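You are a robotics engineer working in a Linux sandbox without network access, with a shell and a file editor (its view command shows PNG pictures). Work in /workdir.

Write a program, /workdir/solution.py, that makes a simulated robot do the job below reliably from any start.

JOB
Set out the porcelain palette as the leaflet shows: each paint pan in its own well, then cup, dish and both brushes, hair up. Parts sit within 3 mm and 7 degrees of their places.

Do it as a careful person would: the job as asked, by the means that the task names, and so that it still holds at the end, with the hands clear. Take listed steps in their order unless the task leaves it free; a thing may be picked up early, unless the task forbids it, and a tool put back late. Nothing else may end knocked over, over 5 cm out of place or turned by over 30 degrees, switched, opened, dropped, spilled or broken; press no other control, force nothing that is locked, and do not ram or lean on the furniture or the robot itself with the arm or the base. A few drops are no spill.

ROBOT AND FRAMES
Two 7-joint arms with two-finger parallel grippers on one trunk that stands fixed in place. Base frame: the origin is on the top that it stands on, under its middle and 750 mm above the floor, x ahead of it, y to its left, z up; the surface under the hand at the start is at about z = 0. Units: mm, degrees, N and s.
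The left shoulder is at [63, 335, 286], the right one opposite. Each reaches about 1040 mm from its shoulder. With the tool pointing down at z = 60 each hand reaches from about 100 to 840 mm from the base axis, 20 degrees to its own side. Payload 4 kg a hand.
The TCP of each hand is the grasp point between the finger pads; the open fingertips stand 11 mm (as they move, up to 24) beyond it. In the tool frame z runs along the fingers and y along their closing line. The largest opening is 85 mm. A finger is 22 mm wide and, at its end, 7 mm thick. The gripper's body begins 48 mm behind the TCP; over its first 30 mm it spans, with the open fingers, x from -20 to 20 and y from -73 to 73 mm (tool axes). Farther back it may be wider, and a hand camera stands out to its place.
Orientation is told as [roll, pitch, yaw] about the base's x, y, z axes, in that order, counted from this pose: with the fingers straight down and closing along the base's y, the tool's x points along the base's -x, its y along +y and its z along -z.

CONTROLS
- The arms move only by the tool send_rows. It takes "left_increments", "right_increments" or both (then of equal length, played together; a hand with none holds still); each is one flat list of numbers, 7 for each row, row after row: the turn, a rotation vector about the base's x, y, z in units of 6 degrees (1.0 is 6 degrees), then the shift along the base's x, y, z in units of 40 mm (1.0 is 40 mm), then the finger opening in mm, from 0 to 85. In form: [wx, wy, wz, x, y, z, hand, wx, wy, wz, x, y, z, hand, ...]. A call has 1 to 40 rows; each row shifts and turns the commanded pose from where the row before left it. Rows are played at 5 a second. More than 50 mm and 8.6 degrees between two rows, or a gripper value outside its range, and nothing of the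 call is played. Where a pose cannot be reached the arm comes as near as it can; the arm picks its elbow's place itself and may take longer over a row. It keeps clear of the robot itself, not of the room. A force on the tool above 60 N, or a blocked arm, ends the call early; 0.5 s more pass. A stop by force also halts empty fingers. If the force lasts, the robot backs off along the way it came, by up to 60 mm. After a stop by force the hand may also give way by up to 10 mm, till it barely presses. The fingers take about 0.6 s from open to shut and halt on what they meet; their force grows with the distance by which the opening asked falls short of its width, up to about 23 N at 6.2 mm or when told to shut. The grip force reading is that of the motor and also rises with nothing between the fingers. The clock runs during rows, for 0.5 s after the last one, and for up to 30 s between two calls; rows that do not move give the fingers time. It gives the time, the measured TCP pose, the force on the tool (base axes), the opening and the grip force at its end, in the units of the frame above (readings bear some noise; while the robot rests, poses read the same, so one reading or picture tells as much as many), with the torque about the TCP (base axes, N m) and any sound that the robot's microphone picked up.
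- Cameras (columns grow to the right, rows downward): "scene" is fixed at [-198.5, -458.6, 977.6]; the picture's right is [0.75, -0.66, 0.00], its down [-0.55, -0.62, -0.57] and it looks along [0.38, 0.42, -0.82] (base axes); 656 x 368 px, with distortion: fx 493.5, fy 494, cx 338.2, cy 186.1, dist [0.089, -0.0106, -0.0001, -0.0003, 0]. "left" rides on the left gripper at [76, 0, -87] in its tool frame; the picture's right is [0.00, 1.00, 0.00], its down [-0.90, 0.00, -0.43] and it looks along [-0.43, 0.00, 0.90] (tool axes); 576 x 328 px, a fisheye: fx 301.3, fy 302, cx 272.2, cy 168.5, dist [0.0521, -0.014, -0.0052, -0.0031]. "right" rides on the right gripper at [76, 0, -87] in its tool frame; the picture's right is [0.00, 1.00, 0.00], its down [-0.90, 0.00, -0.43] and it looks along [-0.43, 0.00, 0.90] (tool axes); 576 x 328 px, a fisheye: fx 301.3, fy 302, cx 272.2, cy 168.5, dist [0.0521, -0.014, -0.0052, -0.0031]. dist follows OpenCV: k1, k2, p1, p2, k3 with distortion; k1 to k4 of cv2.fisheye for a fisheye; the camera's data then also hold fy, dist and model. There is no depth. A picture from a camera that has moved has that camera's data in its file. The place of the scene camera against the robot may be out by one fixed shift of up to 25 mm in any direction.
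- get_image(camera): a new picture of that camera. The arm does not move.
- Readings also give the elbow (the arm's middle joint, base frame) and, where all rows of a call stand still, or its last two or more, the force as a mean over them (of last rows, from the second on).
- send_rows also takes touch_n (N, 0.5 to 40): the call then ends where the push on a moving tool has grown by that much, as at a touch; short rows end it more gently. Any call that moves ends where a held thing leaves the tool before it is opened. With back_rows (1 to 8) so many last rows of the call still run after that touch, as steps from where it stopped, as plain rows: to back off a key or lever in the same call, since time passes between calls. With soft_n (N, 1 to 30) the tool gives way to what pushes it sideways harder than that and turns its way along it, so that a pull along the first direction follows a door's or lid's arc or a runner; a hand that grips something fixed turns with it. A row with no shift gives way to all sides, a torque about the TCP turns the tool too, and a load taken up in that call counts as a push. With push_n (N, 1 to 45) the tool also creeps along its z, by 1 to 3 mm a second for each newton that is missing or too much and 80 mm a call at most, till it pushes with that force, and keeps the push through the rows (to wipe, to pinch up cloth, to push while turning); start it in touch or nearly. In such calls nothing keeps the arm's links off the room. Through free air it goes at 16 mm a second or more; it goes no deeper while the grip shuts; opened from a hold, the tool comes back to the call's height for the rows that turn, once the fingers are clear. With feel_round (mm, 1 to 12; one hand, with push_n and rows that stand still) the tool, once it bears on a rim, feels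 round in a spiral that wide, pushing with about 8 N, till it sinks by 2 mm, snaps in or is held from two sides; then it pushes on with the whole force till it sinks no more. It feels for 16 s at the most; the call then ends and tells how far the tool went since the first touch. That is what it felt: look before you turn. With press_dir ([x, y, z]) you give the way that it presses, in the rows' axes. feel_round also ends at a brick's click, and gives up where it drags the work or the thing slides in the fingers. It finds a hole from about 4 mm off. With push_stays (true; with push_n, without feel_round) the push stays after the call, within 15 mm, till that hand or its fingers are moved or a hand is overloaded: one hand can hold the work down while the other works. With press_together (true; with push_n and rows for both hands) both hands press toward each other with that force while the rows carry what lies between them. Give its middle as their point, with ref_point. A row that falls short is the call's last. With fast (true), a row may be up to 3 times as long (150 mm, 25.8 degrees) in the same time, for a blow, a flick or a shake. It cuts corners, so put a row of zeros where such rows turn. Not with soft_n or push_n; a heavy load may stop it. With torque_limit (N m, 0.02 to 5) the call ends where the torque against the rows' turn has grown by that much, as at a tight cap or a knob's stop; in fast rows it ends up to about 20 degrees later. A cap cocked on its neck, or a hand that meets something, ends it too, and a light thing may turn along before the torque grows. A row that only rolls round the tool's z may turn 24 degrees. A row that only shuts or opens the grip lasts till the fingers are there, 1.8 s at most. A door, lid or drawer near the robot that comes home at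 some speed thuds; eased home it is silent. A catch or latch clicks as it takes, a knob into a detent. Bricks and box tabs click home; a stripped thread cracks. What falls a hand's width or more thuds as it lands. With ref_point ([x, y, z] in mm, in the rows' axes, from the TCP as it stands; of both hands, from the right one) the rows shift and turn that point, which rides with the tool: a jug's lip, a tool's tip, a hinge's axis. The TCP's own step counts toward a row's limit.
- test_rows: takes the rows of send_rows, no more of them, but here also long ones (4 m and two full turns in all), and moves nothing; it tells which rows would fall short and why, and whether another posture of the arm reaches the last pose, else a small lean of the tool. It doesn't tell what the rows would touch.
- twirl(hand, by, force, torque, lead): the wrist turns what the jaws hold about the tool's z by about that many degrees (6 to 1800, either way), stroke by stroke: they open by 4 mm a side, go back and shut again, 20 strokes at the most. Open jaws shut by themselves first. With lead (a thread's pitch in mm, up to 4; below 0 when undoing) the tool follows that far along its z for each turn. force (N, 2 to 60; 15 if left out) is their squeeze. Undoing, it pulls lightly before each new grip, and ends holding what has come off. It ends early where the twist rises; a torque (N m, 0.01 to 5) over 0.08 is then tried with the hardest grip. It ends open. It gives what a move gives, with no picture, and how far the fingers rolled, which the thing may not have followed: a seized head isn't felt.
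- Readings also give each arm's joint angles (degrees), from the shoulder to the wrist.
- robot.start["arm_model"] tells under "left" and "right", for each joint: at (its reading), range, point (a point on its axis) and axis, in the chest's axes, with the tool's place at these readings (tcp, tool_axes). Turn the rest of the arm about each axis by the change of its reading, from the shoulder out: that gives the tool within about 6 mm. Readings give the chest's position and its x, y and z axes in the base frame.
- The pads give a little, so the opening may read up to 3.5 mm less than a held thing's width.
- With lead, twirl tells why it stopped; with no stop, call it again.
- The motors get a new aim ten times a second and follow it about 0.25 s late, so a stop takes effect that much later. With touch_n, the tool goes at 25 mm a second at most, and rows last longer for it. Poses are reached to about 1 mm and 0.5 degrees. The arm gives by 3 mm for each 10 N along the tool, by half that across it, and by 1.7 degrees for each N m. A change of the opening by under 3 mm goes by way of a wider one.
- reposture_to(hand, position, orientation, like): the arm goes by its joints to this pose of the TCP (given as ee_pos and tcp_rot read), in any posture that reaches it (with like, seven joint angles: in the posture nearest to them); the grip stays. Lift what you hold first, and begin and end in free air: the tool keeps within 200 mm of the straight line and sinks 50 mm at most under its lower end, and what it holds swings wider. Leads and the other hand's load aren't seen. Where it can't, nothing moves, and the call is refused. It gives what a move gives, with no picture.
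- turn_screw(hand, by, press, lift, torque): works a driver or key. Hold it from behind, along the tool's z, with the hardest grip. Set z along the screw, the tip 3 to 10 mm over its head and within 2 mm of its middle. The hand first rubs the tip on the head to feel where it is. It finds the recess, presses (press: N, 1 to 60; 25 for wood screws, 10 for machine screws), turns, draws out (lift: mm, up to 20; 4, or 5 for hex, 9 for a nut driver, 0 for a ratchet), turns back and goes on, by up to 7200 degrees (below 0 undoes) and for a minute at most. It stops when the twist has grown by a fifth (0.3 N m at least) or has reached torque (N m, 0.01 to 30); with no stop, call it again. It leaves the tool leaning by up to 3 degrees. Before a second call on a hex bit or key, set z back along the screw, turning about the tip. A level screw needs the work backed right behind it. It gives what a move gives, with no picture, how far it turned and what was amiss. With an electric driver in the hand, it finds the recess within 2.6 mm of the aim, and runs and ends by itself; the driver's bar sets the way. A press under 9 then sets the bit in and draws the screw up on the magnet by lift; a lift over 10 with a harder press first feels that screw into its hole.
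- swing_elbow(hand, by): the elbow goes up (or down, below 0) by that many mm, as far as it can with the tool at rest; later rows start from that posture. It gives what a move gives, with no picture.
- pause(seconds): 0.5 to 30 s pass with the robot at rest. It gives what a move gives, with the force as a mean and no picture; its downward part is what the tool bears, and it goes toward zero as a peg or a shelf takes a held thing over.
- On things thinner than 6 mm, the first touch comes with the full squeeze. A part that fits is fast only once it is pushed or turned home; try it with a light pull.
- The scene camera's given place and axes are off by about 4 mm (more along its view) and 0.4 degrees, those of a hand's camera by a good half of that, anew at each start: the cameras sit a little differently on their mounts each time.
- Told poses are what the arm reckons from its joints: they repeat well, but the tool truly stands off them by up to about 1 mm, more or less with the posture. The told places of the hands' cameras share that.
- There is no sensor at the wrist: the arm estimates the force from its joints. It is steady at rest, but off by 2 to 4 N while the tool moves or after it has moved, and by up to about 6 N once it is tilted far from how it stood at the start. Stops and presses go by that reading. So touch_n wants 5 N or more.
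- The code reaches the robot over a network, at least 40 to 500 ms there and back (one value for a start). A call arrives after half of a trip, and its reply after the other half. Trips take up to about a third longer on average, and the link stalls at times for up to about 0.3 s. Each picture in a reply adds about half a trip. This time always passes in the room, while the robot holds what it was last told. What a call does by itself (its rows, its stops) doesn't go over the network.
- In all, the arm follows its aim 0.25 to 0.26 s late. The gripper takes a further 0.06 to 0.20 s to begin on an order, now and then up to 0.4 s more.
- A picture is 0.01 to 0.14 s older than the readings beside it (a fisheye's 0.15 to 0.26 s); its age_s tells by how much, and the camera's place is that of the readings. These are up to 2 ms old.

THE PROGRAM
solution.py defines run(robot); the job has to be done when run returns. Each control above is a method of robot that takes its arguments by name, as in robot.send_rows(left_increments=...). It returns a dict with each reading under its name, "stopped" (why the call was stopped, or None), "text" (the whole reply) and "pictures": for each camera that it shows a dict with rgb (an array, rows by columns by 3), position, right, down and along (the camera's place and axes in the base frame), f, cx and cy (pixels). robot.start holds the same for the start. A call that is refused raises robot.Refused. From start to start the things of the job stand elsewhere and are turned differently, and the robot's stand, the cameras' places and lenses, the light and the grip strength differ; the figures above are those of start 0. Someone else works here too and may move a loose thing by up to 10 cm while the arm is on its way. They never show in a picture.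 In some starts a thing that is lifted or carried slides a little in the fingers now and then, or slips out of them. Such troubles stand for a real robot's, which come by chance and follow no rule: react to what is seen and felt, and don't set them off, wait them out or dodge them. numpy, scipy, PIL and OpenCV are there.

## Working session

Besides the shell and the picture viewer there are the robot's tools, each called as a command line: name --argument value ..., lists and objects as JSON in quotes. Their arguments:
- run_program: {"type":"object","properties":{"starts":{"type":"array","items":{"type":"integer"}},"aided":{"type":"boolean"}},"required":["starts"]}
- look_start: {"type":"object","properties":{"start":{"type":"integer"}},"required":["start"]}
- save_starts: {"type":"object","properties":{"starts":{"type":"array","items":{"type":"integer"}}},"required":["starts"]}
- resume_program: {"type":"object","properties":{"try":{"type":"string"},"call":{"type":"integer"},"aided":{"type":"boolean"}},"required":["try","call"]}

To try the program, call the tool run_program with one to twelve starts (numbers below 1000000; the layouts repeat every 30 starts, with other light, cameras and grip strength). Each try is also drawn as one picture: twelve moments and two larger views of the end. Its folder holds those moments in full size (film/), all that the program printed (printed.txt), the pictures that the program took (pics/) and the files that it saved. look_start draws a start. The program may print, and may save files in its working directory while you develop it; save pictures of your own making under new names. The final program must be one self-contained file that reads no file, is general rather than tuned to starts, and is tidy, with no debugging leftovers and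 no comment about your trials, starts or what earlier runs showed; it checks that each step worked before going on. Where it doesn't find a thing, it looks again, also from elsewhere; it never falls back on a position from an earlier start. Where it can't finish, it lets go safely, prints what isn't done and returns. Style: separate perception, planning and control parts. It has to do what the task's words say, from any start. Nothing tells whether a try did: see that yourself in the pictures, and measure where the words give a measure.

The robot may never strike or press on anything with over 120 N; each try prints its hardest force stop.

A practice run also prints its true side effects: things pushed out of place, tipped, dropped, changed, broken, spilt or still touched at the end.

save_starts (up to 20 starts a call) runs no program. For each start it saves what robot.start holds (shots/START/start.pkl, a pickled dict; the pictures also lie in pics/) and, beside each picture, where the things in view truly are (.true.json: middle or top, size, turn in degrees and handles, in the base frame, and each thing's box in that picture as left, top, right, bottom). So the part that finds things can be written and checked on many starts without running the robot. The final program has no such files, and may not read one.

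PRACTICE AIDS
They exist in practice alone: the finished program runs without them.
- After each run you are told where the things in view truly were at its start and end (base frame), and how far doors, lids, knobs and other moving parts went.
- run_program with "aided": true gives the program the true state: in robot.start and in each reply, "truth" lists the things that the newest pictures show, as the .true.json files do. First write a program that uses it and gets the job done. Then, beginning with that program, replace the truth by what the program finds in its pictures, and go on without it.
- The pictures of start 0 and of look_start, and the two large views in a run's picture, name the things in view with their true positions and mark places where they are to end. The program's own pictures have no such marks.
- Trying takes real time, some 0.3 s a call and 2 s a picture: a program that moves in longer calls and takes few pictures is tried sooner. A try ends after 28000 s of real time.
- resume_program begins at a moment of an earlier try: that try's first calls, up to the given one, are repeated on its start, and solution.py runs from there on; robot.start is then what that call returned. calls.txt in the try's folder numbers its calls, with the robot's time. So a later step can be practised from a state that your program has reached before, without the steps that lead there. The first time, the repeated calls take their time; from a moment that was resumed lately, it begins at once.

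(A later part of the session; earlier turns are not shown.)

```bash
cd /workdir && cp dev/frozen_v3.py solution.py && cat src/70_job.py
```

```text
# ----------------------------------------------------------------------------
# The job
# ----------------------------------------------------------------------------

TRIES_PER_PART, LIKE_SETBACKS, SEARCHES, ROUNDS_PER_STAGE, STRAIGHTENINGS = 8, 3, 2, 3, 5
PLUMB_WITHIN = 1.0
CALIBRATION_VIEWS = ((235, -95), (175, -50), (175, 50), (235, 95))

# How far a part may be off in the fingers (see fit_held) when it has been gripped, carried or turned.
GRIPPED, CARRIED = (2, 0.1, 0.2, 0.1, 0.1, 0.1), (0.1, 0.05, 2.5, 0.1, 0.2, 0.1)
TURNED_UPRIGHT = (1, 0.2, 1.5, 0.1, 0.1, 0.1)


class Job:
    def __init__(self, robot):
        self.hands = {side: Hand(robot, side) for side in SIDES}
        self.world = None
        self.last_seen = {}
        self.vain_searches = dict.fromkeys(SEATS, 0)

    def carry_out(self):
        try:
            self.get_ready()
            due = []
            for stage in STAGES:
                due += stage
                self.complete(due, stage)
        except Setback as setback:
            print(f"Giving up: {setback}")
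        self.stand_down()

    def complete(self, due, stage):
        """Sets out the parts of a stage, and any earlier one that a review finds out of its seat."""
        world = self.world
        for _ in range(ROUNDS_PER_STAGE):
            try:
                for name in due:
                    if name not in world.placed and (name in stage or name in world.doubted):
                        self.set_out(name)
                self.review()
                if set(stage) <= set(world.placed) and not world.doubted:
                    return
            except Setback as setback:
                print(f"Interrupted: {setback}")

    def stand_down(self):
        """Gets the hands empty and clear, and tells what is done."""
        for hand in self.hands.values() if self.world else ():
            try:
                self.put_back(hand)
                self.park(hand)
            except Setback as setback:
                print(f"Not parked: {setback}")
        undone = [name for name in SEATS if self.world is None or name not in self.world.placed]
        print(f"Not done: {', '.join(undone)}" if undone else "The palette is set out.")

    # Moving about

    def park(self, hand):
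        """Takes a hand out of the way; if no route will do, straight up and then by the joints."""
        if not hand.is_parked() and not self.take_route(hand, parking_stance(hand.side)):
            hand.move([raised(hand.stance, max(300 - hand.stance[2], 0))], step=25.0)
        if hand.load is None and (hand.is_wound_up() or not hand.is_parked()):
            hand.unwind()

    def call_up(self, side):
        """Gives one hand the table to itself."""
        for hand in self.hands.values():
            if hand.side != side or (hand.load is None and hand.is_wound_up()):
                self.park(hand)
        return self.hands[side]

    def take_route(self, hand, goal, opening=None, then=()):
        """Takes a hand to a stance, if there is a clear route from which it can go on to further stances."""
        planner = Planner(self.world, hand.load and hand.load.part)
        for path in itertools.islice(planner.routes(hand.side, hand.stance, goal, hand.balls(opening)), 0, 12, 4):
            if hand.can_follow([*path, *then]):
                stop = hand.move(path, opening, step=40.0 if hand.load is None else 24.0)
                self.check_load(hand)
                if stop or gap_between(hand.pose, tool_pose(goal)) > 5:
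                    raise Setback(f"the {hand.side} hand was held up on its way: {stop}")
                return True
        return False

    def travel(self, hand, goal, opening=None, then=()):
        """Takes a hand to a stance, if need be by way of its parking stance."""
        if self.take_route(hand, goal, opening, then):
            return
        if hand.load is None and not hand.is_parked():
            self.park(hand)
            if self.take_route(hand, goal, opening, then):
                return
        raise OutOfReach(f"the {hand.side} hand has no way there")

    def look_from(self, hand, stances):
        """A view from the first of some stances that a hand can get to, or None."""
        for stance in itertools.islice(stances, 4):
            try:
                self.travel(hand, stance, FULL_OPENING if hand.load is None else None)
                return hand.look()
            except OutOfReach:
                continue
        return None

    def look_at(self, side, point, height, spin=0.0, lean=5.0):
        return self.look_from(self.call_up(side), Planner(self.world).viewpoints(side, point, height, spin, lean))

    def side_for(self, point):
        """The side that a point is on; near the middle, that of the hand which is at work."""
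        at_work = [side for side, hand in self.hands.items() if not hand.is_parked()]
        return at_work[0] if at_work and abs(point[1]) < 120 else "left" if point[1] > 0 else "right"

    def look_around(self, point, height, spins, lean):
        side = self.side_for(point)
        views = [self.look_at(side, point, height, spin, lean) for spin in spins]
        return [view for view in views if view is not None]

    # Getting to know the table

    def get_ready(self):
        for hand in sorted(self.hands.values(), key=lambda hand: -SIDES[hand.side] * hand.stance[1]):
            above = np.r_[hand.stance[:2] - (20, 0), max(hand.stance[2], 380), hand.stance[3:]]
            hand.move([above, np.r_[400, SIDES[hand.side] * 320, 420, above[3:]]])
            hand.unwind()
        views = self.survey(0.0)
        self.world = lay_of_the_land(views)
        if self.world is None:
            views += self.survey(60.0)
            self.world = lay_of_the_land(views)
        if self.world is None:
            raise Setback("the palette or the leaflet is nowhere to be seen")
        for side in reversed(SIDES):
            self.calibrate_camera(side)
        for view in views:
            self.world.take_in(view)
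        for name in self.world.missing():
            self.locate(name)

    def survey(self, higher):
        views = []
        for hand in self.hands.values():
            for stance in survey_stances(hand.side):
                hand.move([raised(stance, higher)])
                views.append(hand.look())
            hand.move([parking_stance(hand.side)])
        return views

    def calibrate_camera(self, side):
        """Fits a camera's mount to views of the palette, which are taken anew unless they all agree."""
        world, mount, agreement = self.world, None, 0.4
        for higher in (0, 25, 50):
            views = [self.look_at(side, place_of(world.palette), height + higher, spin)
                     for height, spin in CALIBRATION_VIEWS]
            views = [view for view in views if view is not None]
            if len(views) < 2:
                continue
            found = find_palette(views, world.table, world.fixed_screens())
            guesses = [guess @ turn(Z * angle) for guess in (world.palette, found) if guess is not None
                       for angle in (0, 180)]
            result = max((calibrate(views, guess, world.fixed_screens()) for guess in guesses),
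                         key=lambda result: result.supports.mean())
            self.note("supports", result.supports)
            if result.supports.mean() > 0.5:
                world.palette = result.palette
            if result.supports.min() > agreement:
                mount, agreement = result.mount, result.supports.min()
            if agreement > 0.65:
                break
        if mount is None:
            raise Setback(f"the {side} camera gets no clear view of the palette")
        self.hands[side].camera.mount = mount

    def relocate_palette(self, hand):
        """Looks for the palette from above, after it has been moved."""
        hand.move([raised(hand.stance, max(190 - hand.stance[2], 0))], step=25.0)
        self.check_load(hand)
        views = [hand.look()]
        for spin in (0, 70, -70, None):
            if self.world.search_palette(views):
                return
            view = None if spin is None else self.look_at(hand.side, place_of(self.world.palette), 330.0, spin)
            views += [view] * (view is not None)
        raise Setback("the palette is nowhere to be seen")

    def locate(self, name):
        """The part of that name, searched for if it isn't known; None if it is lost."""
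        if self.world.part_named(name) is None and self.vain_searches[name] < SEARCHES:
            self.search(name, self.vain_searches[name])
            self.vain_searches[name] += self.world.part_named(name) is None
        return self.world.part_named(name)

    def search(self, name, attempt):
        """Looks from many places until a part is found, and closely at whatever might be it."""
        world, kind, followed = self.world, SEATS[name][0], []
        spins = itertools.cycle(np.roll((0, 70, -70), attempt))
        for point, spin in zip(search_points(world.table, self.last_seen.get(name)), spins):
            for view in self.look_around(point, 300.0 - 50 * attempt, [spin], 5.0):
                world.take_in(view)
                if world.part_named(name) is None and name in self.last_seen:
                    if (pose := world.sight_stray([view], name, point, 200.0)) is not None:
                        self.examine(name, carry(pose, Z * kind.size[2] / 2))
            for hint in list(world.hints) if kind is PAN else ():
                if world.part_named(name) is None and all(np.linalg.norm(hint - other) > 30 for other in followed):
                    followed.append(hint)
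                    self.examine(name, hint)
            if world.part_named(name) is not None:
                return

    def examine(self, name, point):
        """Looks from three sides at a place where a part may lie fallen."""
        views = self.look_around(point, 190.0, (-85, 0, 85), -10.0)
        for view in views:
            self.world.take_in(view)
        pose = self.world.sight_stray(views, name, point, 50.0 + max(SEATS[name][0].size) / 2)
        self.note("stray", views, name, point, pose)
        if pose is not None:
            self.world.add_stray(name, pose)

    def votes_for_seated(self, name):
        """Looks at a part's seat from three sides; gives by how many the views that show it seated prevail."""
        kind = SEATS[name][0]
        middle, lean = carry(self.world.seat(name), Z * kind.size[2] / 2), -25.0 if kind is BRUSH else 0.0
        verdicts = [self.world.seating(view, name) for view in self.look_around(middle, 190.0, (-70, 0, 70), lean)]
        return verdicts.count(True) - verdicts.count(False)

    def doubt(self, name):
        print(f"{name}: it isn't in its seat")
        self.world.placed.remove(name)
        self.world.doubted.add(name)
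        self.last_seen[name] = place_of(self.world.seat(name))

    def review(self):
        """Looks over the whole palette, and closely at each placed part that doesn't show in its seat."""
        world, middle = self.world, place_of(self.world.palette)
        views = self.look_around(middle, 300.0, (-40, 40), -10.0)
        if views and world.sight_palette(views[-1]) is None:
            self.relocate_palette(self.hands[self.side_for(middle)])
        for name in list(world.placed):
            if not any(world.seating(view, name) for view in views) and self.votes_for_seated(name) < 0:
                self.doubt(name)

    def inspect(self, name, move):
        """Brings the hand that is to grip a part over it, and has a close look."""
        world, grasp = self.world, move.grasp
        part, hand = grasp.part, self.call_up(grasp.side)

        def shows_part(stance, opening=FULL_OPENING):
            view = View(hand.camera, tool_pose(stance), opening)
            return view.slant(part.middle()) < 45 and shows_whole(view, part.kind, part.pose, world.table_screens())

        if part.kind is not BRUSH and shows_part(grasp.hover, grasp.opening):
            self.travel(hand, grasp.hover, grasp.opening, then=move.course)
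            view = hand.look()
        else:
            spin = np.clip(grasp.stance[3] - bearing_of(grasp.stance[:3] - SHOULDERS[hand.side]), -90, 90)
            stances = Planner(world).viewpoints(hand.side, part.middle(), 215.0, spin)
            view = self.look_from(hand, filter(shows_part, stances))
        if view is None:
            raise OutOfReach(f"the {hand.side} hand gets no close view")
        if part not in world.take_in(view):
            world.forget(part)
            raise Setback("it isn't where it was seen")
        if world.part_named(name) is not part:
            raise Setback("close up, it has another colour")

    # Handling one part

    def set_out(self, name):
        """Brings one part into its seat, starting anew after each setback."""
        refused, setbacks, has_fallen = [], [], False
        for _ in range(TRIES_PER_PART):
            try:
                if (part := self.find_loose(name, has_fallen)) is None:
                    return
                has_fallen = False
                self.transfer(name, part, refused)
            except Setback as setback:
                print(f"{name}: {setback}")
                self.recover(name)
                has_fallen = isinstance(setback, Slipped)
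                setbacks.append(type(setback))
                if max(setbacks.count(Stuck), setbacks.count(Jammed)) == LIKE_SETBACKS:
                    return
                if isinstance(setback, (Misgrip, Stuck)):
                    self.examine(name, self.last_seen[name])
                    self.world.forget_doubles()
            if name in self.world.placed:
                return

    def find_loose(self, name, has_fallen):
        """The part of that name; None if it is lost, or turns out to sit in its seat."""
        if self.fell_into_seat(name) or (part := self.locate(name)) is None:
            return None
        if has_fallen and not part.astray:
            self.examine(name, part.middle())
            part = self.world.part_named(name) or part
        self.world.doubted.discard(name)
        self.last_seen[name] = part.middle()
        return None if part.astray and self.fell_into_seat(name) else part

    def fell_into_seat(self, name):
        """Checks whether a part that was last seen at its seat sits in it; if so, it counts as placed."""
        world, part = self.world, self.world.part_named(name)
        seat = world.seat(name)
        if part is None:
            likely = name in self.last_seen and np.linalg.norm((self.last_seen[name] - place_of(seat))[:2]) < 35
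        else:
            likely = part.astray and gap_between(part.pose, seat) < 5 and tilt_of(part.pose) < 12
        if likely and self.votes_for_seated(name) >= 2:
            world.mark_placed(name, part)
        return name in world.placed

    def transfer(self, name, part, refused):
        """Picks a part up and puts it into its seat, or else nearer to it."""
        move = self.prepare(name, part, refused)
        hand = self.hands[move.grasp.side]
        try:
            self.pick_up(hand, move.grasp)
            self.carry(hand, move.release)
            if move.seats:
                self.insert(hand, name)
            else:
                self.set_down(hand, move.release)
                self.last_seen[name] = part.middle()
        except (OutOfReach, Jammed):
            refused.append(move.grasp)
            raise

    def prepare(self, name, part, refused):
        """Inspects a part and has a hand hover over it; gives the move that this hand can make."""
        inspected = part.astray
        while True:
            now = {side: hand.stance for side, hand in self.hands.items()}
            move = plan_move(self.world, part, self.world.seat(name), now, refused)
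            if move is None:
                refused.clear()
                raise Stuck("no hand can take it to its place")
            try:
                if not inspected:
                    self.inspect(name, move)
                    inspected = True
                    continue
                hand, hover = self.call_up(move.grasp.side), move.grasp.hover
                if np.abs(hover - hand.stance).max() > 12 or not hand.can_follow([hover, *move.course]):
                    self.travel(hand, hover, move.grasp.opening, then=move.course)
                return move
            except OutOfReach:
                refused.append(move.grasp)

    def pick_up(self, hand, grasp):
        part = grasp.part
        if hand.move([backed_off(grasp.stance, 45)], grasp.opening, settle=0):
            raise Misgrip("something is in the way")
        touched = hand.move_to_touch([grasp.stance], 5.0, 9)
        if gap_between(hand.pose, tool_pose(grasp.stance)) > (5.0 if part.astray else 2.5):
            raise Misgrip("the fingers met something") if touched else OutOfReach("the arm falls short of it")
        hand.set_fingers(0.0)
        if not -4 < hand.width - grasp.width < (8 if part.astray else 2):
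            raise Misgrip(f"the fingers closed to {hand.width:.1f} mm")
        hand.load = grasp
        grasp.stance, grasp.held = hand.stance, centred(inverse(hand.pose) @ part.pose, part.kind)
        if not part.astray:
            self.measure_load(hand, GRIPPED)

    def measure_load(self, hand, spread, blockers=()):
        """Looks at what a hand holds; gives the view and how well the part's edges agree with its pose."""
        view, load = hand.look(), hand.load
        fit = fit_held(view, load.part.kind, load.held, fingertip(load.width) - 5, spread, blockers)
        self.note("held", view, hand, fit)
        load.held = inverse(view.tool) @ fit.pose
        return view, fit.support

    def check_load(self, hand):
        if hand.load is not None and not hand.holds():
            raise Slipped("it slipped from the fingers")

    def carry(self, hand, release):
        stop = hand.move([raised(hand.stance, LIFT)], step=15.0, settle=0)
        self.check_load(hand)
        if stop:
            raise Setback(f"it can't be lifted: {stop}")
        self.travel(hand, hand.load.waiting(release), then=[release])

    def set_down(self, hand, release):
        part = hand.load.part
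        hand.move([raised(release, 25)], step=15.0, settle=0)
        hand.lower_to_touch(release, 8)
        self.check_load(hand)
        part.pose, part.astray = hand.pose @ hand.load.held, False
        if part.kind is not BRUSH:
            part.pose = flat_pose(*part.middle()[:2], 0, yaw_of(part.pose))
        self.let_go(hand)

    def let_go(self, hand):
        """Opens the fingers and backs off. A brush is first left to come to rest between the pads."""
        if hand.load.part.kind is BRUSH:
            hand.set_fingers(hand.load.width + 1.5, rows=8)
        hand.set_fingers(release_opening(hand.load.width))
        hand.load = None
        hand.back_off()

    def insert(self, hand, name):
        """Eases a held part into its seat, lets it go and checks how it sits."""
        world, load = self.world, hand.load
        if not self.ease_in(hand, self.aim(hand, name)):
            raise Jammed("it doesn't go into its seat")
        world.mark_placed(name, load.part)
        load.stance = hand.stance
        self.let_go(hand)
        view = hand.look()
        for _ in range(STRAIGHTENINGS if load.part.kind is BRUSH else 0):
            if not self.straighten(hand, load, world.sight_brush(view, name)):
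                break
            view = hand.look()
        self.note("placed", view, name)
        if not world.seating(view, name) and self.votes_for_seated(name) < 0:
            self.doubt(name)

    def straighten(self, hand, grasp, pose):
        """Takes hold again of a brush that has tipped in its hole and sets it plumb; tells whether it had to."""
        self.note("lean", pose, grasp)
        foot = place_of(tool_pose(grasp.stance) @ grasp.held)
        if pose is None or tilt_of(pose) < PLUMB_WITHIN or np.linalg.norm((place_of(pose) - foot)[:2]) > 4:
            return False
        stance = tipped_like(grasp.stance, hand.side, pose)
        if hand.move_to_touch([backed_off(stance, 25), stance], 5.0, 9):
            hand.back_off()
        else:
            hand.set_fingers(0.0)
            hand.load = grasp
            hand.move([grasp.stance], step=4.0)
            self.let_go(hand)
        return True

    def aim(self, hand, name):
        """Measures a held part and the palette in one picture; gives the stance that seats the part."""
        world, load = self.world, hand.load
        kind, as_gripped = load.part.kind, load.held
        for _ in range(3):
            view, _ = self.measure_load(hand, TURNED_UPRIGHT if kind is BRUSH else CARRIED)
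            if kind is BRUSH and gap_between(load.held, as_gripped) > 1.6:
                raise Setback("it has shifted in the fingers")
            palette = world.sight_palette(view, [kind.box(view.tool @ load.held, 2)])
            if palette is not None:
                return load.stance_for(palette @ SEATS[name][1], hand.stance)
            self.relocate_palette(hand)
            self.travel(hand, load.waiting(load.stance_for(world.seat(name), hand.stance)))
        raise Setback("the palette can't be made out")

    def ease_in(self, hand, target):
        """Lowers a part into its well or hole, and tells whether it is in."""
        is_brush = hand.load.part.kind is BRUSH
        depth = HOLE_DEPTH if is_brush else WELL_DEPTH
        hand.move([raised(target, max(depth + 10, 25))], step=12.0, settle=0)
        if hand.move_to_touch([raised(target, depth + 4)], 5.0, 9):
            return False
        height = hand.lower_to_touch(target, 5)
        self.check_load(hand)
        self.note("touch", hand.stance - target)
        if height < depth / 2:
            return height > -3.5
        return self.work_into_hole(hand, target) if is_brush else self.work_into_well(hand, target)

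    def work_into_hole(self, hand, target):
        """Gets a brush in that has met the top of its socket."""
        hand.feel_for_hole(3.5)
        self.note("felt", hand.stance - target, hand.reply["stopped"])
        self.check_load(hand)
        off = (hand.stance - target)[:3]
        if off[2] > HOLE_DEPTH / 2 or np.linalg.norm(off[:2]) > 6:
            return False
        hand.move([raised(target, off[2] + 2)], step=1.5, settle=0)
        return hand.lower_to_touch(target, 8) < HOLE_DEPTH / 2

    def work_into_well(self, hand, target):
        """Gets a part in that has touched too high: it has met the rim, or has slid down in the fingers."""
        load = hand.load
        seat = tool_pose(target) @ load.held
        if self.shows_sunk(hand):
            return True
        target = load.stance_for(seat, hand.stance)
        excess = hand.stance[2] - target[2] - WELL_DEPTH
        target = aim_after_touch(target, hand.eye, hand.pose @ load.held, load.part.kind, excess)
        hand.move([raised(hand.stance, 4), raised(target, WELL_DEPTH + 4)], step=4.0, settle=0)
        height = hand.lower_to_touch(target, 5)
        self.note("again", hand.stance - target)
        if height > WELL_DEPTH / 2:
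            hand.feel_for_hole(3.5)
            self.note("felt", hand.stance - target, hand.reply["stopped"])
        self.check_load(hand)
        return np.linalg.norm((hand.stance - target)[:2]) < 6 and self.shows_sunk(hand)

    def shows_sunk(self, hand):
        """Whether a picture shows the part that a hand holds down in a well."""
        world, load = self.world, hand.load
        _, support = self.measure_load(hand, CARRIED, [PALETTE.box(world.palette), *world.placed_boxes(1.0)])
        height = (hand.pose @ load.held)[2, 3] - WELL_FLOOR
        return support > (0.6 if load.part.kind is PAN else 0.3) and height < WELL_DEPTH / 2

    def note(self, *facts):
        pass

    def put_back(self, hand):
        """Sets down what a hand holds: where it was picked up, or else straight below."""
        try:
            if hand.holds():
                self.carry(hand, hand.load.stance)
                self.set_down(hand, hand.load.stance)
        except Setback:
            if hand.holds():
                hand.lower_to_touch(hand.stance, hand.stance[2])
                self.world.forget(hand.load.part)
                self.let_go(hand)

    def recover(self, name):
        """Puts back what a hand still holds, and gets the hands clear of the table."""
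        for hand in self.hands.values():
            self.put_back(hand)
            if hand.load is not None:
                self.last_seen[name] = place_of(hand.pose)
                self.world.forget(hand.load.part)
                hand.load = None
                self.note("lost", hand.look(), hand)
            if hand.stance[2] < 120:
                hand.set_fingers(max(hand.width + 9, 30.0) if hand.asked_opening == 0 else hand.asked_opening)
                hand.move([raised(hand.stance, 70)], step=20.0)


def run(robot):
    Job(robot).carry_out()
```

```bash
cd /workdir && cat src/50_planning.py
```

```text
# ----------------------------------------------------------------------------
# Planning
# ----------------------------------------------------------------------------
# The fingers always close along a level line, so five numbers, a stance, give the tool's pose:
# x, y and z of the TCP, the bearing of the camera's side, and the lean of the fingers toward it.

HOVER_DISTANCE = 70.0
LIFT = 52.0  # clears all that stands on the table
WAITING_HEIGHTS = {PAN: LIFT, CUP: LIFT, DISH: 66.0, BRUSH: 54.0}
MARGIN, TIGHT_MARGIN = 8.0, 2.0
BRUSH_GRIP_AT = 65.0
GRIP_HEIGHTS = {PAN: 7.5, DISH: 9.0, CUP: 28.0}


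def tool_axes(stances):
    bearing, lean = np.radians(np.asarray(stances, float)[..., 3:]).T
    ahead = np.stack([np.cos(bearing), np.sin(bearing), 0 * bearing], -1)
    cosine, sine = np.cos(lean)[..., None], np.sin(lean)[..., None]
    return np.stack([cosine * ahead + sine * Z, np.cross(ahead, Z), sine * ahead - cosine * Z], -1)


def tool_pose(stance):
    return make_pose(stance[:3], tool_axes(stance))


def stance_of(pose, side):
    """The stance nearest to a pose, its bearing within half a turn of the arm's own."""
    ahead = unit(np.cross(Z, pose[:3, 1]))
    outward = bearing_of(pose[:3, 3] - WRIST_TO_TCP * pose[:3, 2] - SHOULDERS[side])
    lean = math.degrees(math.atan2(pose[:3, 2] @ ahead, -pose[2, 2]))
    return np.array([*pose[:3, 3], outward + wrap(bearing_of(ahead) - outward), lean])


def raised(stance, height):
    return stance + np.array([0, 0, height, 0, 0])


def backed_off(stance, distance):
    return stance - np.r_[tool_axes(stance)[:, 2] * distance, 0, 0]


def stance_with_camera_over(point, height, bearing, lean):
    """A stance from which the hand's camera, at a height over a point, has it in the middle of its picture."""
    axes = tool_axes([0, 0, 0, bearing, lean])
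    sight = axes @ (-0.36, 0, 0.93)
    return np.r_[point + sight * height / sight[2] - axes @ (76, 0, -87), bearing, lean]


def parking_stance(side):
    return np.array([340.0, SIDES[side] * 320.0, 500.0, 0.0, 0.0])


def survey_stances(side):
    """Stances from which one hand's camera sees its half of the table."""
    mirror = (1, SIDES[side], 1, SIDES[side], 1)
    return np.array([(330, 325, 330, 10, 0), (500, 320, 330, 0, 0), (480, 60, 330, -20, 0),
                     (320, 100, 330, -40, 0), (330, 260, 330, 80, 0)], float) * mirror


def search_points(table, first):
    """Points to look at for a lost part: round a likely place, then all over the table."""
    (_, right), (far, left) = table
    points = [np.array([x, y, 0]) for x in np.arange(120, far - 80, 170) for y in np.arange(right + 120, left, 190)]
    if first is None:
        return sorted(points, key=lambda point: point[1])
    return [first * (1, 1, 0)] * 3 + sorted(points, key=lambda point: np.linalg.norm(point - first))


def in_steps(stances, length, angle):
    """A path cut into steps of at most that length and angle, without its first stance."""
    steps = []
    for start, end in zip(stances, stances[1:]):
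        change = end - start
        count = math.ceil(max(np.linalg.norm(change[:3]) / length, np.linalg.norm(change[3:]) / angle, 1e-6))
        steps += [start + change * step / count for step in range(1, count + 1)]
    return np.array(steps)


def arm_posture(side, stances):
    """The wrist, and the elbow when it stands upright, for each stance."""
    wrist = stances[:, :3] - WRIST_TO_TCP * tool_axes(stances)[:, :, 2]
    span = np.linalg.norm(wrist - SHOULDERS[side], axis=1, keepdims=True)
    toward = (wrist - SHOULDERS[side]) / span
    along = np.minimum((span ** 2 + UPPER_ARM ** 2 - FOREARM ** 2) / (2 * span), UPPER_ARM)
    upward = unit(Z - toward * toward[:, 2:])
    return wrist, SHOULDERS[side] + toward * along + upward * np.sqrt(UPPER_ARM ** 2 - along ** 2)


def strain(side, stances):
    """How near each stance takes the arm to its limits: 0 is at ease, over 1 is out of range."""
    stances = np.atleast_2d(stances)
    wrist, elbow = arm_posture(side, stances)
    _, closing, fingers = tool_axes(stances).transpose(2, 0, 1)
    reach, forearm = wrist - SHOULDERS[side], unit(wrist - elbow)
    span = np.linalg.norm(reach, axis=1)
    outward = signed_angles(X, reach * (1, 1, 0), Z)
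    hinge = unit(np.cross(forearm, fingers))
    bend = signed_angles(forearm, fingers, hinge)
    forearm_roll = signed_angles(unit(np.cross(Z, reach)), hinge, forearm)
    hand_roll = signed_angles(hinge, -closing, fingers)
    return np.max([0 * span, (320 - span) / 58, (span - 640) / 75, (bend - 92) / 20,
                   (np.abs(hand_roll) * np.minimum(bend / 25, 1) - 115) / 50,
                   (np.abs(wrap(forearm_roll + hand_roll)) - 90) / 55,
                   (np.abs(stances[:, 3] - outward) - 90) / 60, (np.abs(outward) - 90) / 30], 0)


def hand_balls(opening):
    """Balls (x, y, z, radius) that fill the hand and its camera up to the wrist, in the tool's frame."""
    tip, gap = fingertip(opening), opening / 2
    finger = [(x, gap + 3.5, tip - back, 3.5) for x in (-7.5, 0, 7.5) for back in (3.5, 11, 19)]
    finger += [(x, gap + out, tip - back, radius) for x in (-5, 5)
               for out, back, radius in ((6, 29, 9), (13, 45, 15), (19, 62, 20))]
    finger.append((0, 28 + gap / 3, -72, 28))
    body = [(0, 0, -85, 42), (0, 0, -125, 48), (45, 0, -112, 30), (80, 0, -97, 34), (42, 0, -165, 46)]
    body += [(0, 0, -back, 52) for back in (170, 215, 260, WRIST_TO_TCP)]
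    return np.array(finger + [(x, -y, z, radius) for x, y, z, radius in finger] + body)


def load_balls(kind, held):
    """Points all over a held thing, as balls without size."""
    x, y, z = kind.size
    spans = [np.linspace(low, high, math.ceil((high - low) / 20) + 1)
             for low, high in ((-x / 2, x / 2), (-y / 2, y / 2), (0, z))]
    points = carry(held, list(itertools.product(*spans)))
    return np.c_[points, np.zeros(len(points))]


@dataclass(eq=False)
class Grasp:
    """A hand on a part: its stance, the width between the pads, and the part's pose in the tool."""
    part: Part
    side: str
    stance: np.ndarray
    width: float
    held: np.ndarray
    cost: float
    opening: float

    @property
    def hover(self):
        return backed_off(self.stance, HOVER_DISTANCE)

    @property
    def balls(self):
        return np.r_[hand_balls(self.width), load_balls(self.part.kind, self.held)]

    def waiting(self, release):
        """The stance over a release at which the part is clear of the palette and is looked at."""
        pose = tool_pose(release) @ self.held
        above = raised(release, max(WAITING_HEIGHTS[self.part.kind] - pose[2, 3], 30))
        return backed_off(above, 60) if self.part.kind is BRUSH and tilt_of(pose) < 25 else above

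    def upright_lean(self):
        """The hand's lean at which the part stands upright."""
        return math.degrees(math.atan2(self.held[0, 2], -self.held[2, 2]))

    def righting(self):
        """The lean at which to let a fallen part go, and its cost; None if no lean helps.

        The part is to come to rest as it should, or else on a face a quarter turn nearer to that.
        """
        lean = self.stance[4]
        to_go, cost = wrap(self.upright_lean() - lean), self.cost
        if self.part.kind is BRUSH or abs(to_go) > 110:
            to_go -= math.copysign(90, to_go)
            cost += 3 * (self.width < max(self.part.kind.size[:2]))
        reached = float(np.clip(lean + to_go, -30, 50))
        short = abs(lean + to_go - reached)
        if short > 26 or abs(self.held[1, 2]) > 0.7:
            return None
        return reached, cost + (reached / 35) ** 2 + (short / 10) ** 2

    def is_like(self, other):
        return self.side == other.side and np.abs(self.stance - other.stance).max() < 6

    def tool_for_upright(self, goal, bearing):
        """The tool's pose, at a bearing, that stands the part upright at a goal."""
        axes = tool_axes([0, 0, 0, bearing, self.upright_lean()])
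        return make_pose(place_of(goal) - axes @ place_of(self.held), axes)

    def stance_for(self, goal, now):
        """The stance near the present one that puts the part at a goal."""
        kind = self.part.kind
        if kind is BRUSH and goal[2, 2] > 0.9:
            return stance_of(self.tool_for_upright(goal, now[3]), self.side)
        turns = {CUP: [yaw_of(inverse(goal) @ tool_pose(now) @ self.held)], BRUSH: [0]}.get(kind, kind.same_at)
        poses = [goal @ turn(Z * angle) @ inverse(self.held) for angle in turns]
        stance = min((stance_of(pose, self.side) for pose in poses), key=lambda stance: abs(stance[3] - now[3]))
        stance[:3] += place_of(goal) - place_of(tool_pose(stance) @ self.held)
        return stance


@dataclass
class Move:
    """A part's way from a grasp to a release, either in its seat or at a halt on the table."""
    grasp: Grasp
    release: np.ndarray
    course: list
    seats: bool


def centred(held, kind):
    """A part's pose in the tool once the closing fingers have centred and squared it."""
    across = held[1, :3] * (1, 1, 0) if kind in (BRUSH, CUP) else np.round(held[1, :3])
    now = held[:3, :3] @ unit(across)
    grip = carry(held, Z * (BRUSH_GRIP_AT if kind is BRUSH else kind.size[2] / 2))
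    square = turn(unit(np.cross(now, Y)) * angle_between(now, Y))
    return shift(grip[0], 0, grip[2]) @ square @ shift(*-grip) @ held


def grip_stance(point, corner_height, bearing, lean, width):
    """The stance that has the pads on a point, with their lowest corner at a height."""
    axes = tool_axes([0, 0, 0, bearing, lean])
    tip = np.r_[point[:2], corner_height + FINGER_WIDTH / 2 * abs(axes[2, 0])]
    tip += unit(np.cross(Z, axes[:, 1])) * np.clip(lean / 5, -6, 6)
    return np.r_[tip - axes[:, 2] * fingertip(width), bearing, lean]


def ways_to_grip(part, for_table):
    """Stances, widths and costs of the ways to grip a part, to seat it or to set it on the table."""
    if part.astray:
        yield from ways_to_grip_stray(part)
        return
    if part.kind is BRUSH:
        point, hair = carry(part.pose, Z * BRUSH_GRIP_AT), bearing_of(part.pose[:3, 2])
        corner = max(point[2] - (3.0 if for_table else 9.5), 1.2)
        leans = (30, 22, 38, 45) + ((12, 0) if for_table else ())
        for (bearing, sign), lean in itertools.product(((hair, -1), (hair + 180, 1)), leans):
            yield (grip_stance(point, corner, bearing, sign * lean, BRUSH.size[0]), BRUSH.size[0],
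                   abs(lean - 30) / 30 + (sign > 0))
        return
    corner = part.pose[2, 3] + (GRIP_HEIGHTS[part.kind] if not for_table or part.kind is CUP else 2.5)
    leans = (0, 10, -10, 20, -20) + ((25, -25, 30, -30, 35, -35, 40, -40, 50) if for_table else ())
    for quarter, lean in itertools.product(np.arange(0, 4, 1 / 3 if part.kind is CUP else 1), leans):
        width = part.kind.size[1 - int(quarter) % 2]
        stance = grip_stance(place_of(part.pose), corner, yaw_of(part.pose) + 90 * quarter, lean, width)
        yield stance, width, (lean / 15) ** 2 + 0.5 * (width > min(part.kind.size[:2]))


def ways_to_grip_stray(part):
    """The same for a part in any pose: the fingers close across walls that stand about plumb."""
    kind, axes = part.kind, part.pose[:3, :3].T
    points, heights, lines = [part.middle()], (-5.5, -0.5, 3.0), zip(axes, kind.size)
    if kind is CUP:
        lines = [(unit(np.cross(axes[2], Z + 0.1 * side)), kind.size[0]) for side in (X, Y, -X, -Y)]
    elif kind is BRUSH:
        points, heights = carry(part.pose, np.outer((85, 110, 60, 35, 15), Z)), (-5.5, -4.0, -2.5, -1.0)
        lines = [(unit(np.cross(axes[2], Z)), kind.size[0])]
    for (line, width), point, sign, above in itertools.product(lines, points, (1, -1), heights):
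        cost = 6 * abs(line[2]) + above / 6 + np.linalg.norm(point - part.middle()) / 50
        for lean in (0, 15, -15, 25, -25, -32, 40, 50) if abs(line[2]) < 0.45 else ():
            stance = grip_stance(point, point[2] + above, bearing_of(np.cross(Z, sign * line)), lean, width)
            yield stance, width, cost + (lean / 35) ** 2


class Planner:
    """Chooses grasps, releases and routes for one part among the present obstacles."""

    def __init__(self, world, part=None, margin=MARGIN):
        self.world, self.part = world, part
        boxes = world.obstacles(apart_from=part, margin=margin)
        self.middles = np.array([box.pose[:3, 3] for box in boxes])
        self.axes = np.array([box.pose[:3, :3] for box in boxes])
        self.halves = np.array([box.half for box in boxes])
        self.paddings = np.array([[box.padding] for box in boxes])

    def distances(self, points):
        """How far each point is from the nearest obstacle."""
        excess = np.abs((points.reshape(1, -1, 3) - self.middles[:, None]) @ self.axes) - self.halves[:, None]
        return (np.linalg.norm(np.maximum(excess, 0), axis=2) - self.paddings).min(0).reshape(points.shape[:-1])

    def clearance(self, stances, balls):
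        stances = np.atleast_2d(stances)
        points = stances[:, None, :3] + balls[:, :3] @ tool_axes(stances).transpose(0, 2, 1)
        return float((self.distances(points) - balls[:, 3]).min())

    def can_slide(self, side, stance, opening):
        """Whether the open hand can go to and from a stance along its fingers."""
        way = np.array([backed_off(stance, distance) for distance in (0, 8, 20, 40, HOVER_DISTANCE)])
        return strain(side, way).max() <= 1 and self.clearance(way, hand_balls(opening)) > 0.8

    def grasps(self, part, stances_now, for_table=False):
        """The grasps that the arms can make, the easiest first."""
        found = []
        for (stance, width, cost), side in itertools.product(ways_to_grip(part, for_table), SIDES):
            pose = tool_pose(stance)
            stance = stance_of(pose, side)
            effort = strain(side, stance)[0]
            if effort > 1:
                continue
            for narrowing, gap in enumerate((11, 7, 4.5)):
                if self.can_slide(side, stance, width + 2 * gap):
                    change = np.abs(backed_off(stance, HOVER_DISTANCE) - stances_now[side])
                    cost += 1.5 * effort ** 2 + 0.4 * narrowing ** 2 + 0.6 * min(change.sum() / 60, 1)
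                    found.append(Grasp(part, side, stance, width, inverse(pose) @ part.pose, cost, width + 2 * gap))
                    break
        return sorted(found, key=lambda grasp: grasp.cost)

    def releases(self, grasp, goal):
        """Costs and stances at which a grasp can let its part go at a goal, the easiest first."""
        kind = grasp.part.kind
        if kind is BRUSH and goal[2, 2] > 0.9:
            poses = [grasp.tool_for_upright(goal, bearing) for bearing in ANY_TURN]
        else:
            turns = (0,) if kind is BRUSH else kind.same_at
            poses = [goal @ turn(Z * angle) @ inverse(grasp.held) for angle in turns]
        stances = np.array([stance_of(pose, grasp.side) for pose in poses])
        efforts = strain(grasp.side, stances)
        costs = 1.5 * efforts ** 2 + np.abs(stances[:, 3] - grasp.stance[3]) / 200
        for index in np.argsort(costs):
            stance = stances[index]
            if (efforts[index] <= 1 and strain(grasp.side, grasp.waiting(stance))[0] <= 1
                    and self.can_slide(grasp.side, stance, release_opening(grasp.width))):
                yield costs[index], stance

    def transfers(self, grasps, goal):
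        """Pairs of a grasp and a release that take a part to a goal, the easiest first."""
        found = []
        for grasp in grasps:
            if len(found) >= 3 and grasp.cost > min(cost for cost, _, _ in found):
                break
            found += [(grasp.cost + cost, grasp, stance)
                      for cost, stance in itertools.islice(self.releases(grasp, goal), 2)]
        return [(grasp, stance) for _, grasp, stance in sorted(found, key=lambda entry: entry[0])]

    def next_move(self, seat, stances_now, refused):
        """The easiest move that seats the part, or else one to a halt on the table; or None."""
        def grasps(for_table):
            return [grasp for grasp in self.grasps(self.part, stances_now, for_table)
                    if not any(grasp.is_like(other) for other in refused)]

        if self.part.astray:
            return self.righting_move(grasps(True), stances_now)
        for grasp, release in self.transfers(grasps(False), seat):
            if course := self.course(grasp, release):
                return Move(grasp, release, course, seats=True)
        choice = grasps(True)[:6]
        for spot in itertools.islice(self.free_spots(self.part.kind, (self.part.pose + seat)[:3, 3] / 2), 300):
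            for grasp, release in self.transfers(choice, spot)[:1]:
                if (self.transfers(self.grasps(replace(self.part, pose=spot), stances_now), seat)
                        and (course := self.course(grasp, release))):
                    return Move(grasp, release, course, seats=False)
        return None

    def righting_move(self, grasps, stances_now):
        """A move that turns a fallen part the right way up, or else takes it to where that can be done; or None."""
        for grasp in sorted(filter(Grasp.righting, grasps), key=lambda grasp: grasp.righting()[1])[:12]:
            if move := next(self.moves_to_table(grasp, grasp.righting()[0]), None):
                return move
        will_topple = np.abs(self.part.pose[2, :3]).max() < 0.93
        for grasp in grasps[:4]:
            for move in itertools.islice(self.moves_to_table(grasp, grasp.stance[4]), 40):
                moved = replace(self.part, pose=tool_pose(move.release) @ grasp.held)
                if will_topple or any(map(Grasp.righting, self.grasps(moved, stances_now, True))):
                    return move
        return None

    def moves_to_table(self, grasp, lean):
        """Moves that let a part go on open table with the hand at a lean, the nearest first."""
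        points = self.free_points(max(self.part.kind.size) / 2 + 40, (self.part.middle() + (340, 0, 0)) / 2)
        height = 1.5 - (grasp.balls[:, :3] @ tool_axes([0, 0, 0, 0, lean])[2] - grasp.balls[:, 3]).min()
        for point, turned in itertools.product(points[:30], (0, 30, -30, 60, -60, 100, -100)):
            release = stance_of(tool_pose(np.r_[point[:2], height, grasp.stance[3] + turned, lean]), grasp.side)
            if (strain(grasp.side, [release, grasp.waiting(release)]).max() < 0.9
                    and self.can_slide(grasp.side, release, release_opening(grasp.width))
                    and self.clearance(release, grasp.balls) > 1 and (course := self.course(grasp, release))):
                yield Move(grasp, release, course, seats=False)

    def course(self, grasp, release):
        """All stances from a grasp's hover to the retreat from a release, or None if there is no route."""
        lifted = raised(grasp.stance, LIFT)
        route = next(self.routes(grasp.side, lifted, grasp.waiting(release), grasp.balls), None)
        return route and [grasp.stance, lifted, *route, raised(release, 30), release,
                          backed_off(release, HOVER_DISTANCE)]

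    def free_points(self, room, near):
        """Points on the table with that much room round them, the nearest first."""
        step, height = 7.5, 6.0
        grid = level_grid((0, -600), (700, 601), step, height)
        free = ndimage.distance_transform_edt(self.distances(grid) > height - 0.1) * step > room
        points = grid[::4, ::4][free[::4, ::4]]
        points = points[(np.abs(points[:, :2] - (340, 0)) <= (160, 400)).all(1)]
        return points[np.argsort(np.linalg.norm(points[:, :2] - near[:2], axis=1))]

    def free_spots(self, kind, near):
        """Poses on open table where a part could wait, the nearest first."""
        for point in self.free_points(max(kind.size) / 2 + 30, near):
            for yaw in range(0, 360 if kind is BRUSH else 180, 180 if kind is CUP else 30):
                flat = flat_pose(*point[:2], 0, yaw)
                yield lying(flat, BRUSH.size[0] / 2) if kind is BRUSH else flat

    def viewpoints(self, side, point, height, spin, best_lean=5.0):
        """Stances from which a hand's camera looks at a point, with its wrist turned by about spin."""
        options, toward_middle = [], unit(np.r_[(380, SHOULDERS[side][1] / 2) - point[:2], 0])
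        for bearing, lean, higher, inward in itertools.product(range(0, 360, 20), range(-30, 31, 15), (0, 70), (0, 70)):
            aim = point + inward * toward_middle
            stance = stance_of(tool_pose(stance_with_camera_over(aim, height + higher, bearing, lean)), side)
            turned = stance[3] - bearing_of(stance[:3] - SHOULDERS[side])
            options.append((abs(turned - spin) / 40 + abs(lean - best_lean) / 25 + higher / 70 + inward / 50, stance))
        efforts = strain(side, np.array([stance for _, stance in options]))
        for index in np.argsort([cost for cost, _ in options] + efforts):
            stance = options[index][1]
            if efforts[index] < 0.9 and self.clearance(stance, hand_balls(FULL_OPENING)) > 20:
                yield stance

    def routes(self, side, start, goal, balls):
        """Clear paths from one stance to another: straight up, across, maybe by a waypoint, and down."""
        waypoints = [None] + list(level_grid((180, -360), (540, 361), 80.0, 0).reshape(-1, 3)[:, :2])
        ways = []
        for rise, waypoint in itertools.product((0, 30, 70, 130, 200), waypoints):
            floor = min(start[2], goal[2]) + rise
            across = [raised(stance, max(floor - stance[2], 0)) for stance in (start, goal)]
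            if waypoint is not None:
                first, second = (np.linalg.norm(stance[:2] - waypoint) for stance in across)
                middle = across[0] + (across[1] - across[0]) * first / (first + second + 1e-6)
                across.insert(1, np.r_[waypoint, middle[2:]])
            length = np.linalg.norm(np.diff(across, axis=0)[:, :3], axis=1).sum()
            ways.append((length + 3 * rise + 30 * (waypoint is not None), across))
        limit = max(1.05, strain(side, start)[0] + 0.05)
        room = min(7.0, self.clearance([raised(start, 100), raised(goal, 100)], balls) - 2)
        for _, across in sorted(ways, key=lambda way: way[0]):
            path = [start, *across, goal]
            if (strain(side, in_steps(path, 30, 15)).max() <= limit
                    and self.clearance(in_steps([across[0], *across], 60, 25), balls) > room
                    and self.clearance(in_steps(across, 12, 6), balls) > room):
                yield path[1:]


def plan_move(world, part, seat, stances_now, refused):
    """The next move for a part, with a tight margin only if there is none with the usual one; or None."""
    moves = (Planner(world, part, margin).next_move(seat, stances_now, refused) for margin in (MARGIN, TIGHT_MARGIN))
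    return next(filter(None, moves), None)


def aim_after_touch(target, eye, pose, kind, excess):
    """The target corrected for a part that met the rim so much higher than expected.

    A picture tells the direction of a part well and its distance badly, so the part truly is
    that much lower along the line of sight.
    """
    sight = carry(pose, Z * kind.size[2]) - eye
    return target + np.r_[sight / sight[2] * np.clip(excess, -2, 2), 0, 0]


def tipped_like(stance, side, brush):
    """A stance that holds a brush plumb, tipped ahead or back about the brush's foot as far as the brush is."""
    tool = tool_pose(stance)
    closing = tool[:3, 1]
    return stance_of(tipped(tool, place_of(brush), closing * signed_angles(Z, brush[:3, 2], closing)), side)


def release_opening(width):
    return width + 9
```

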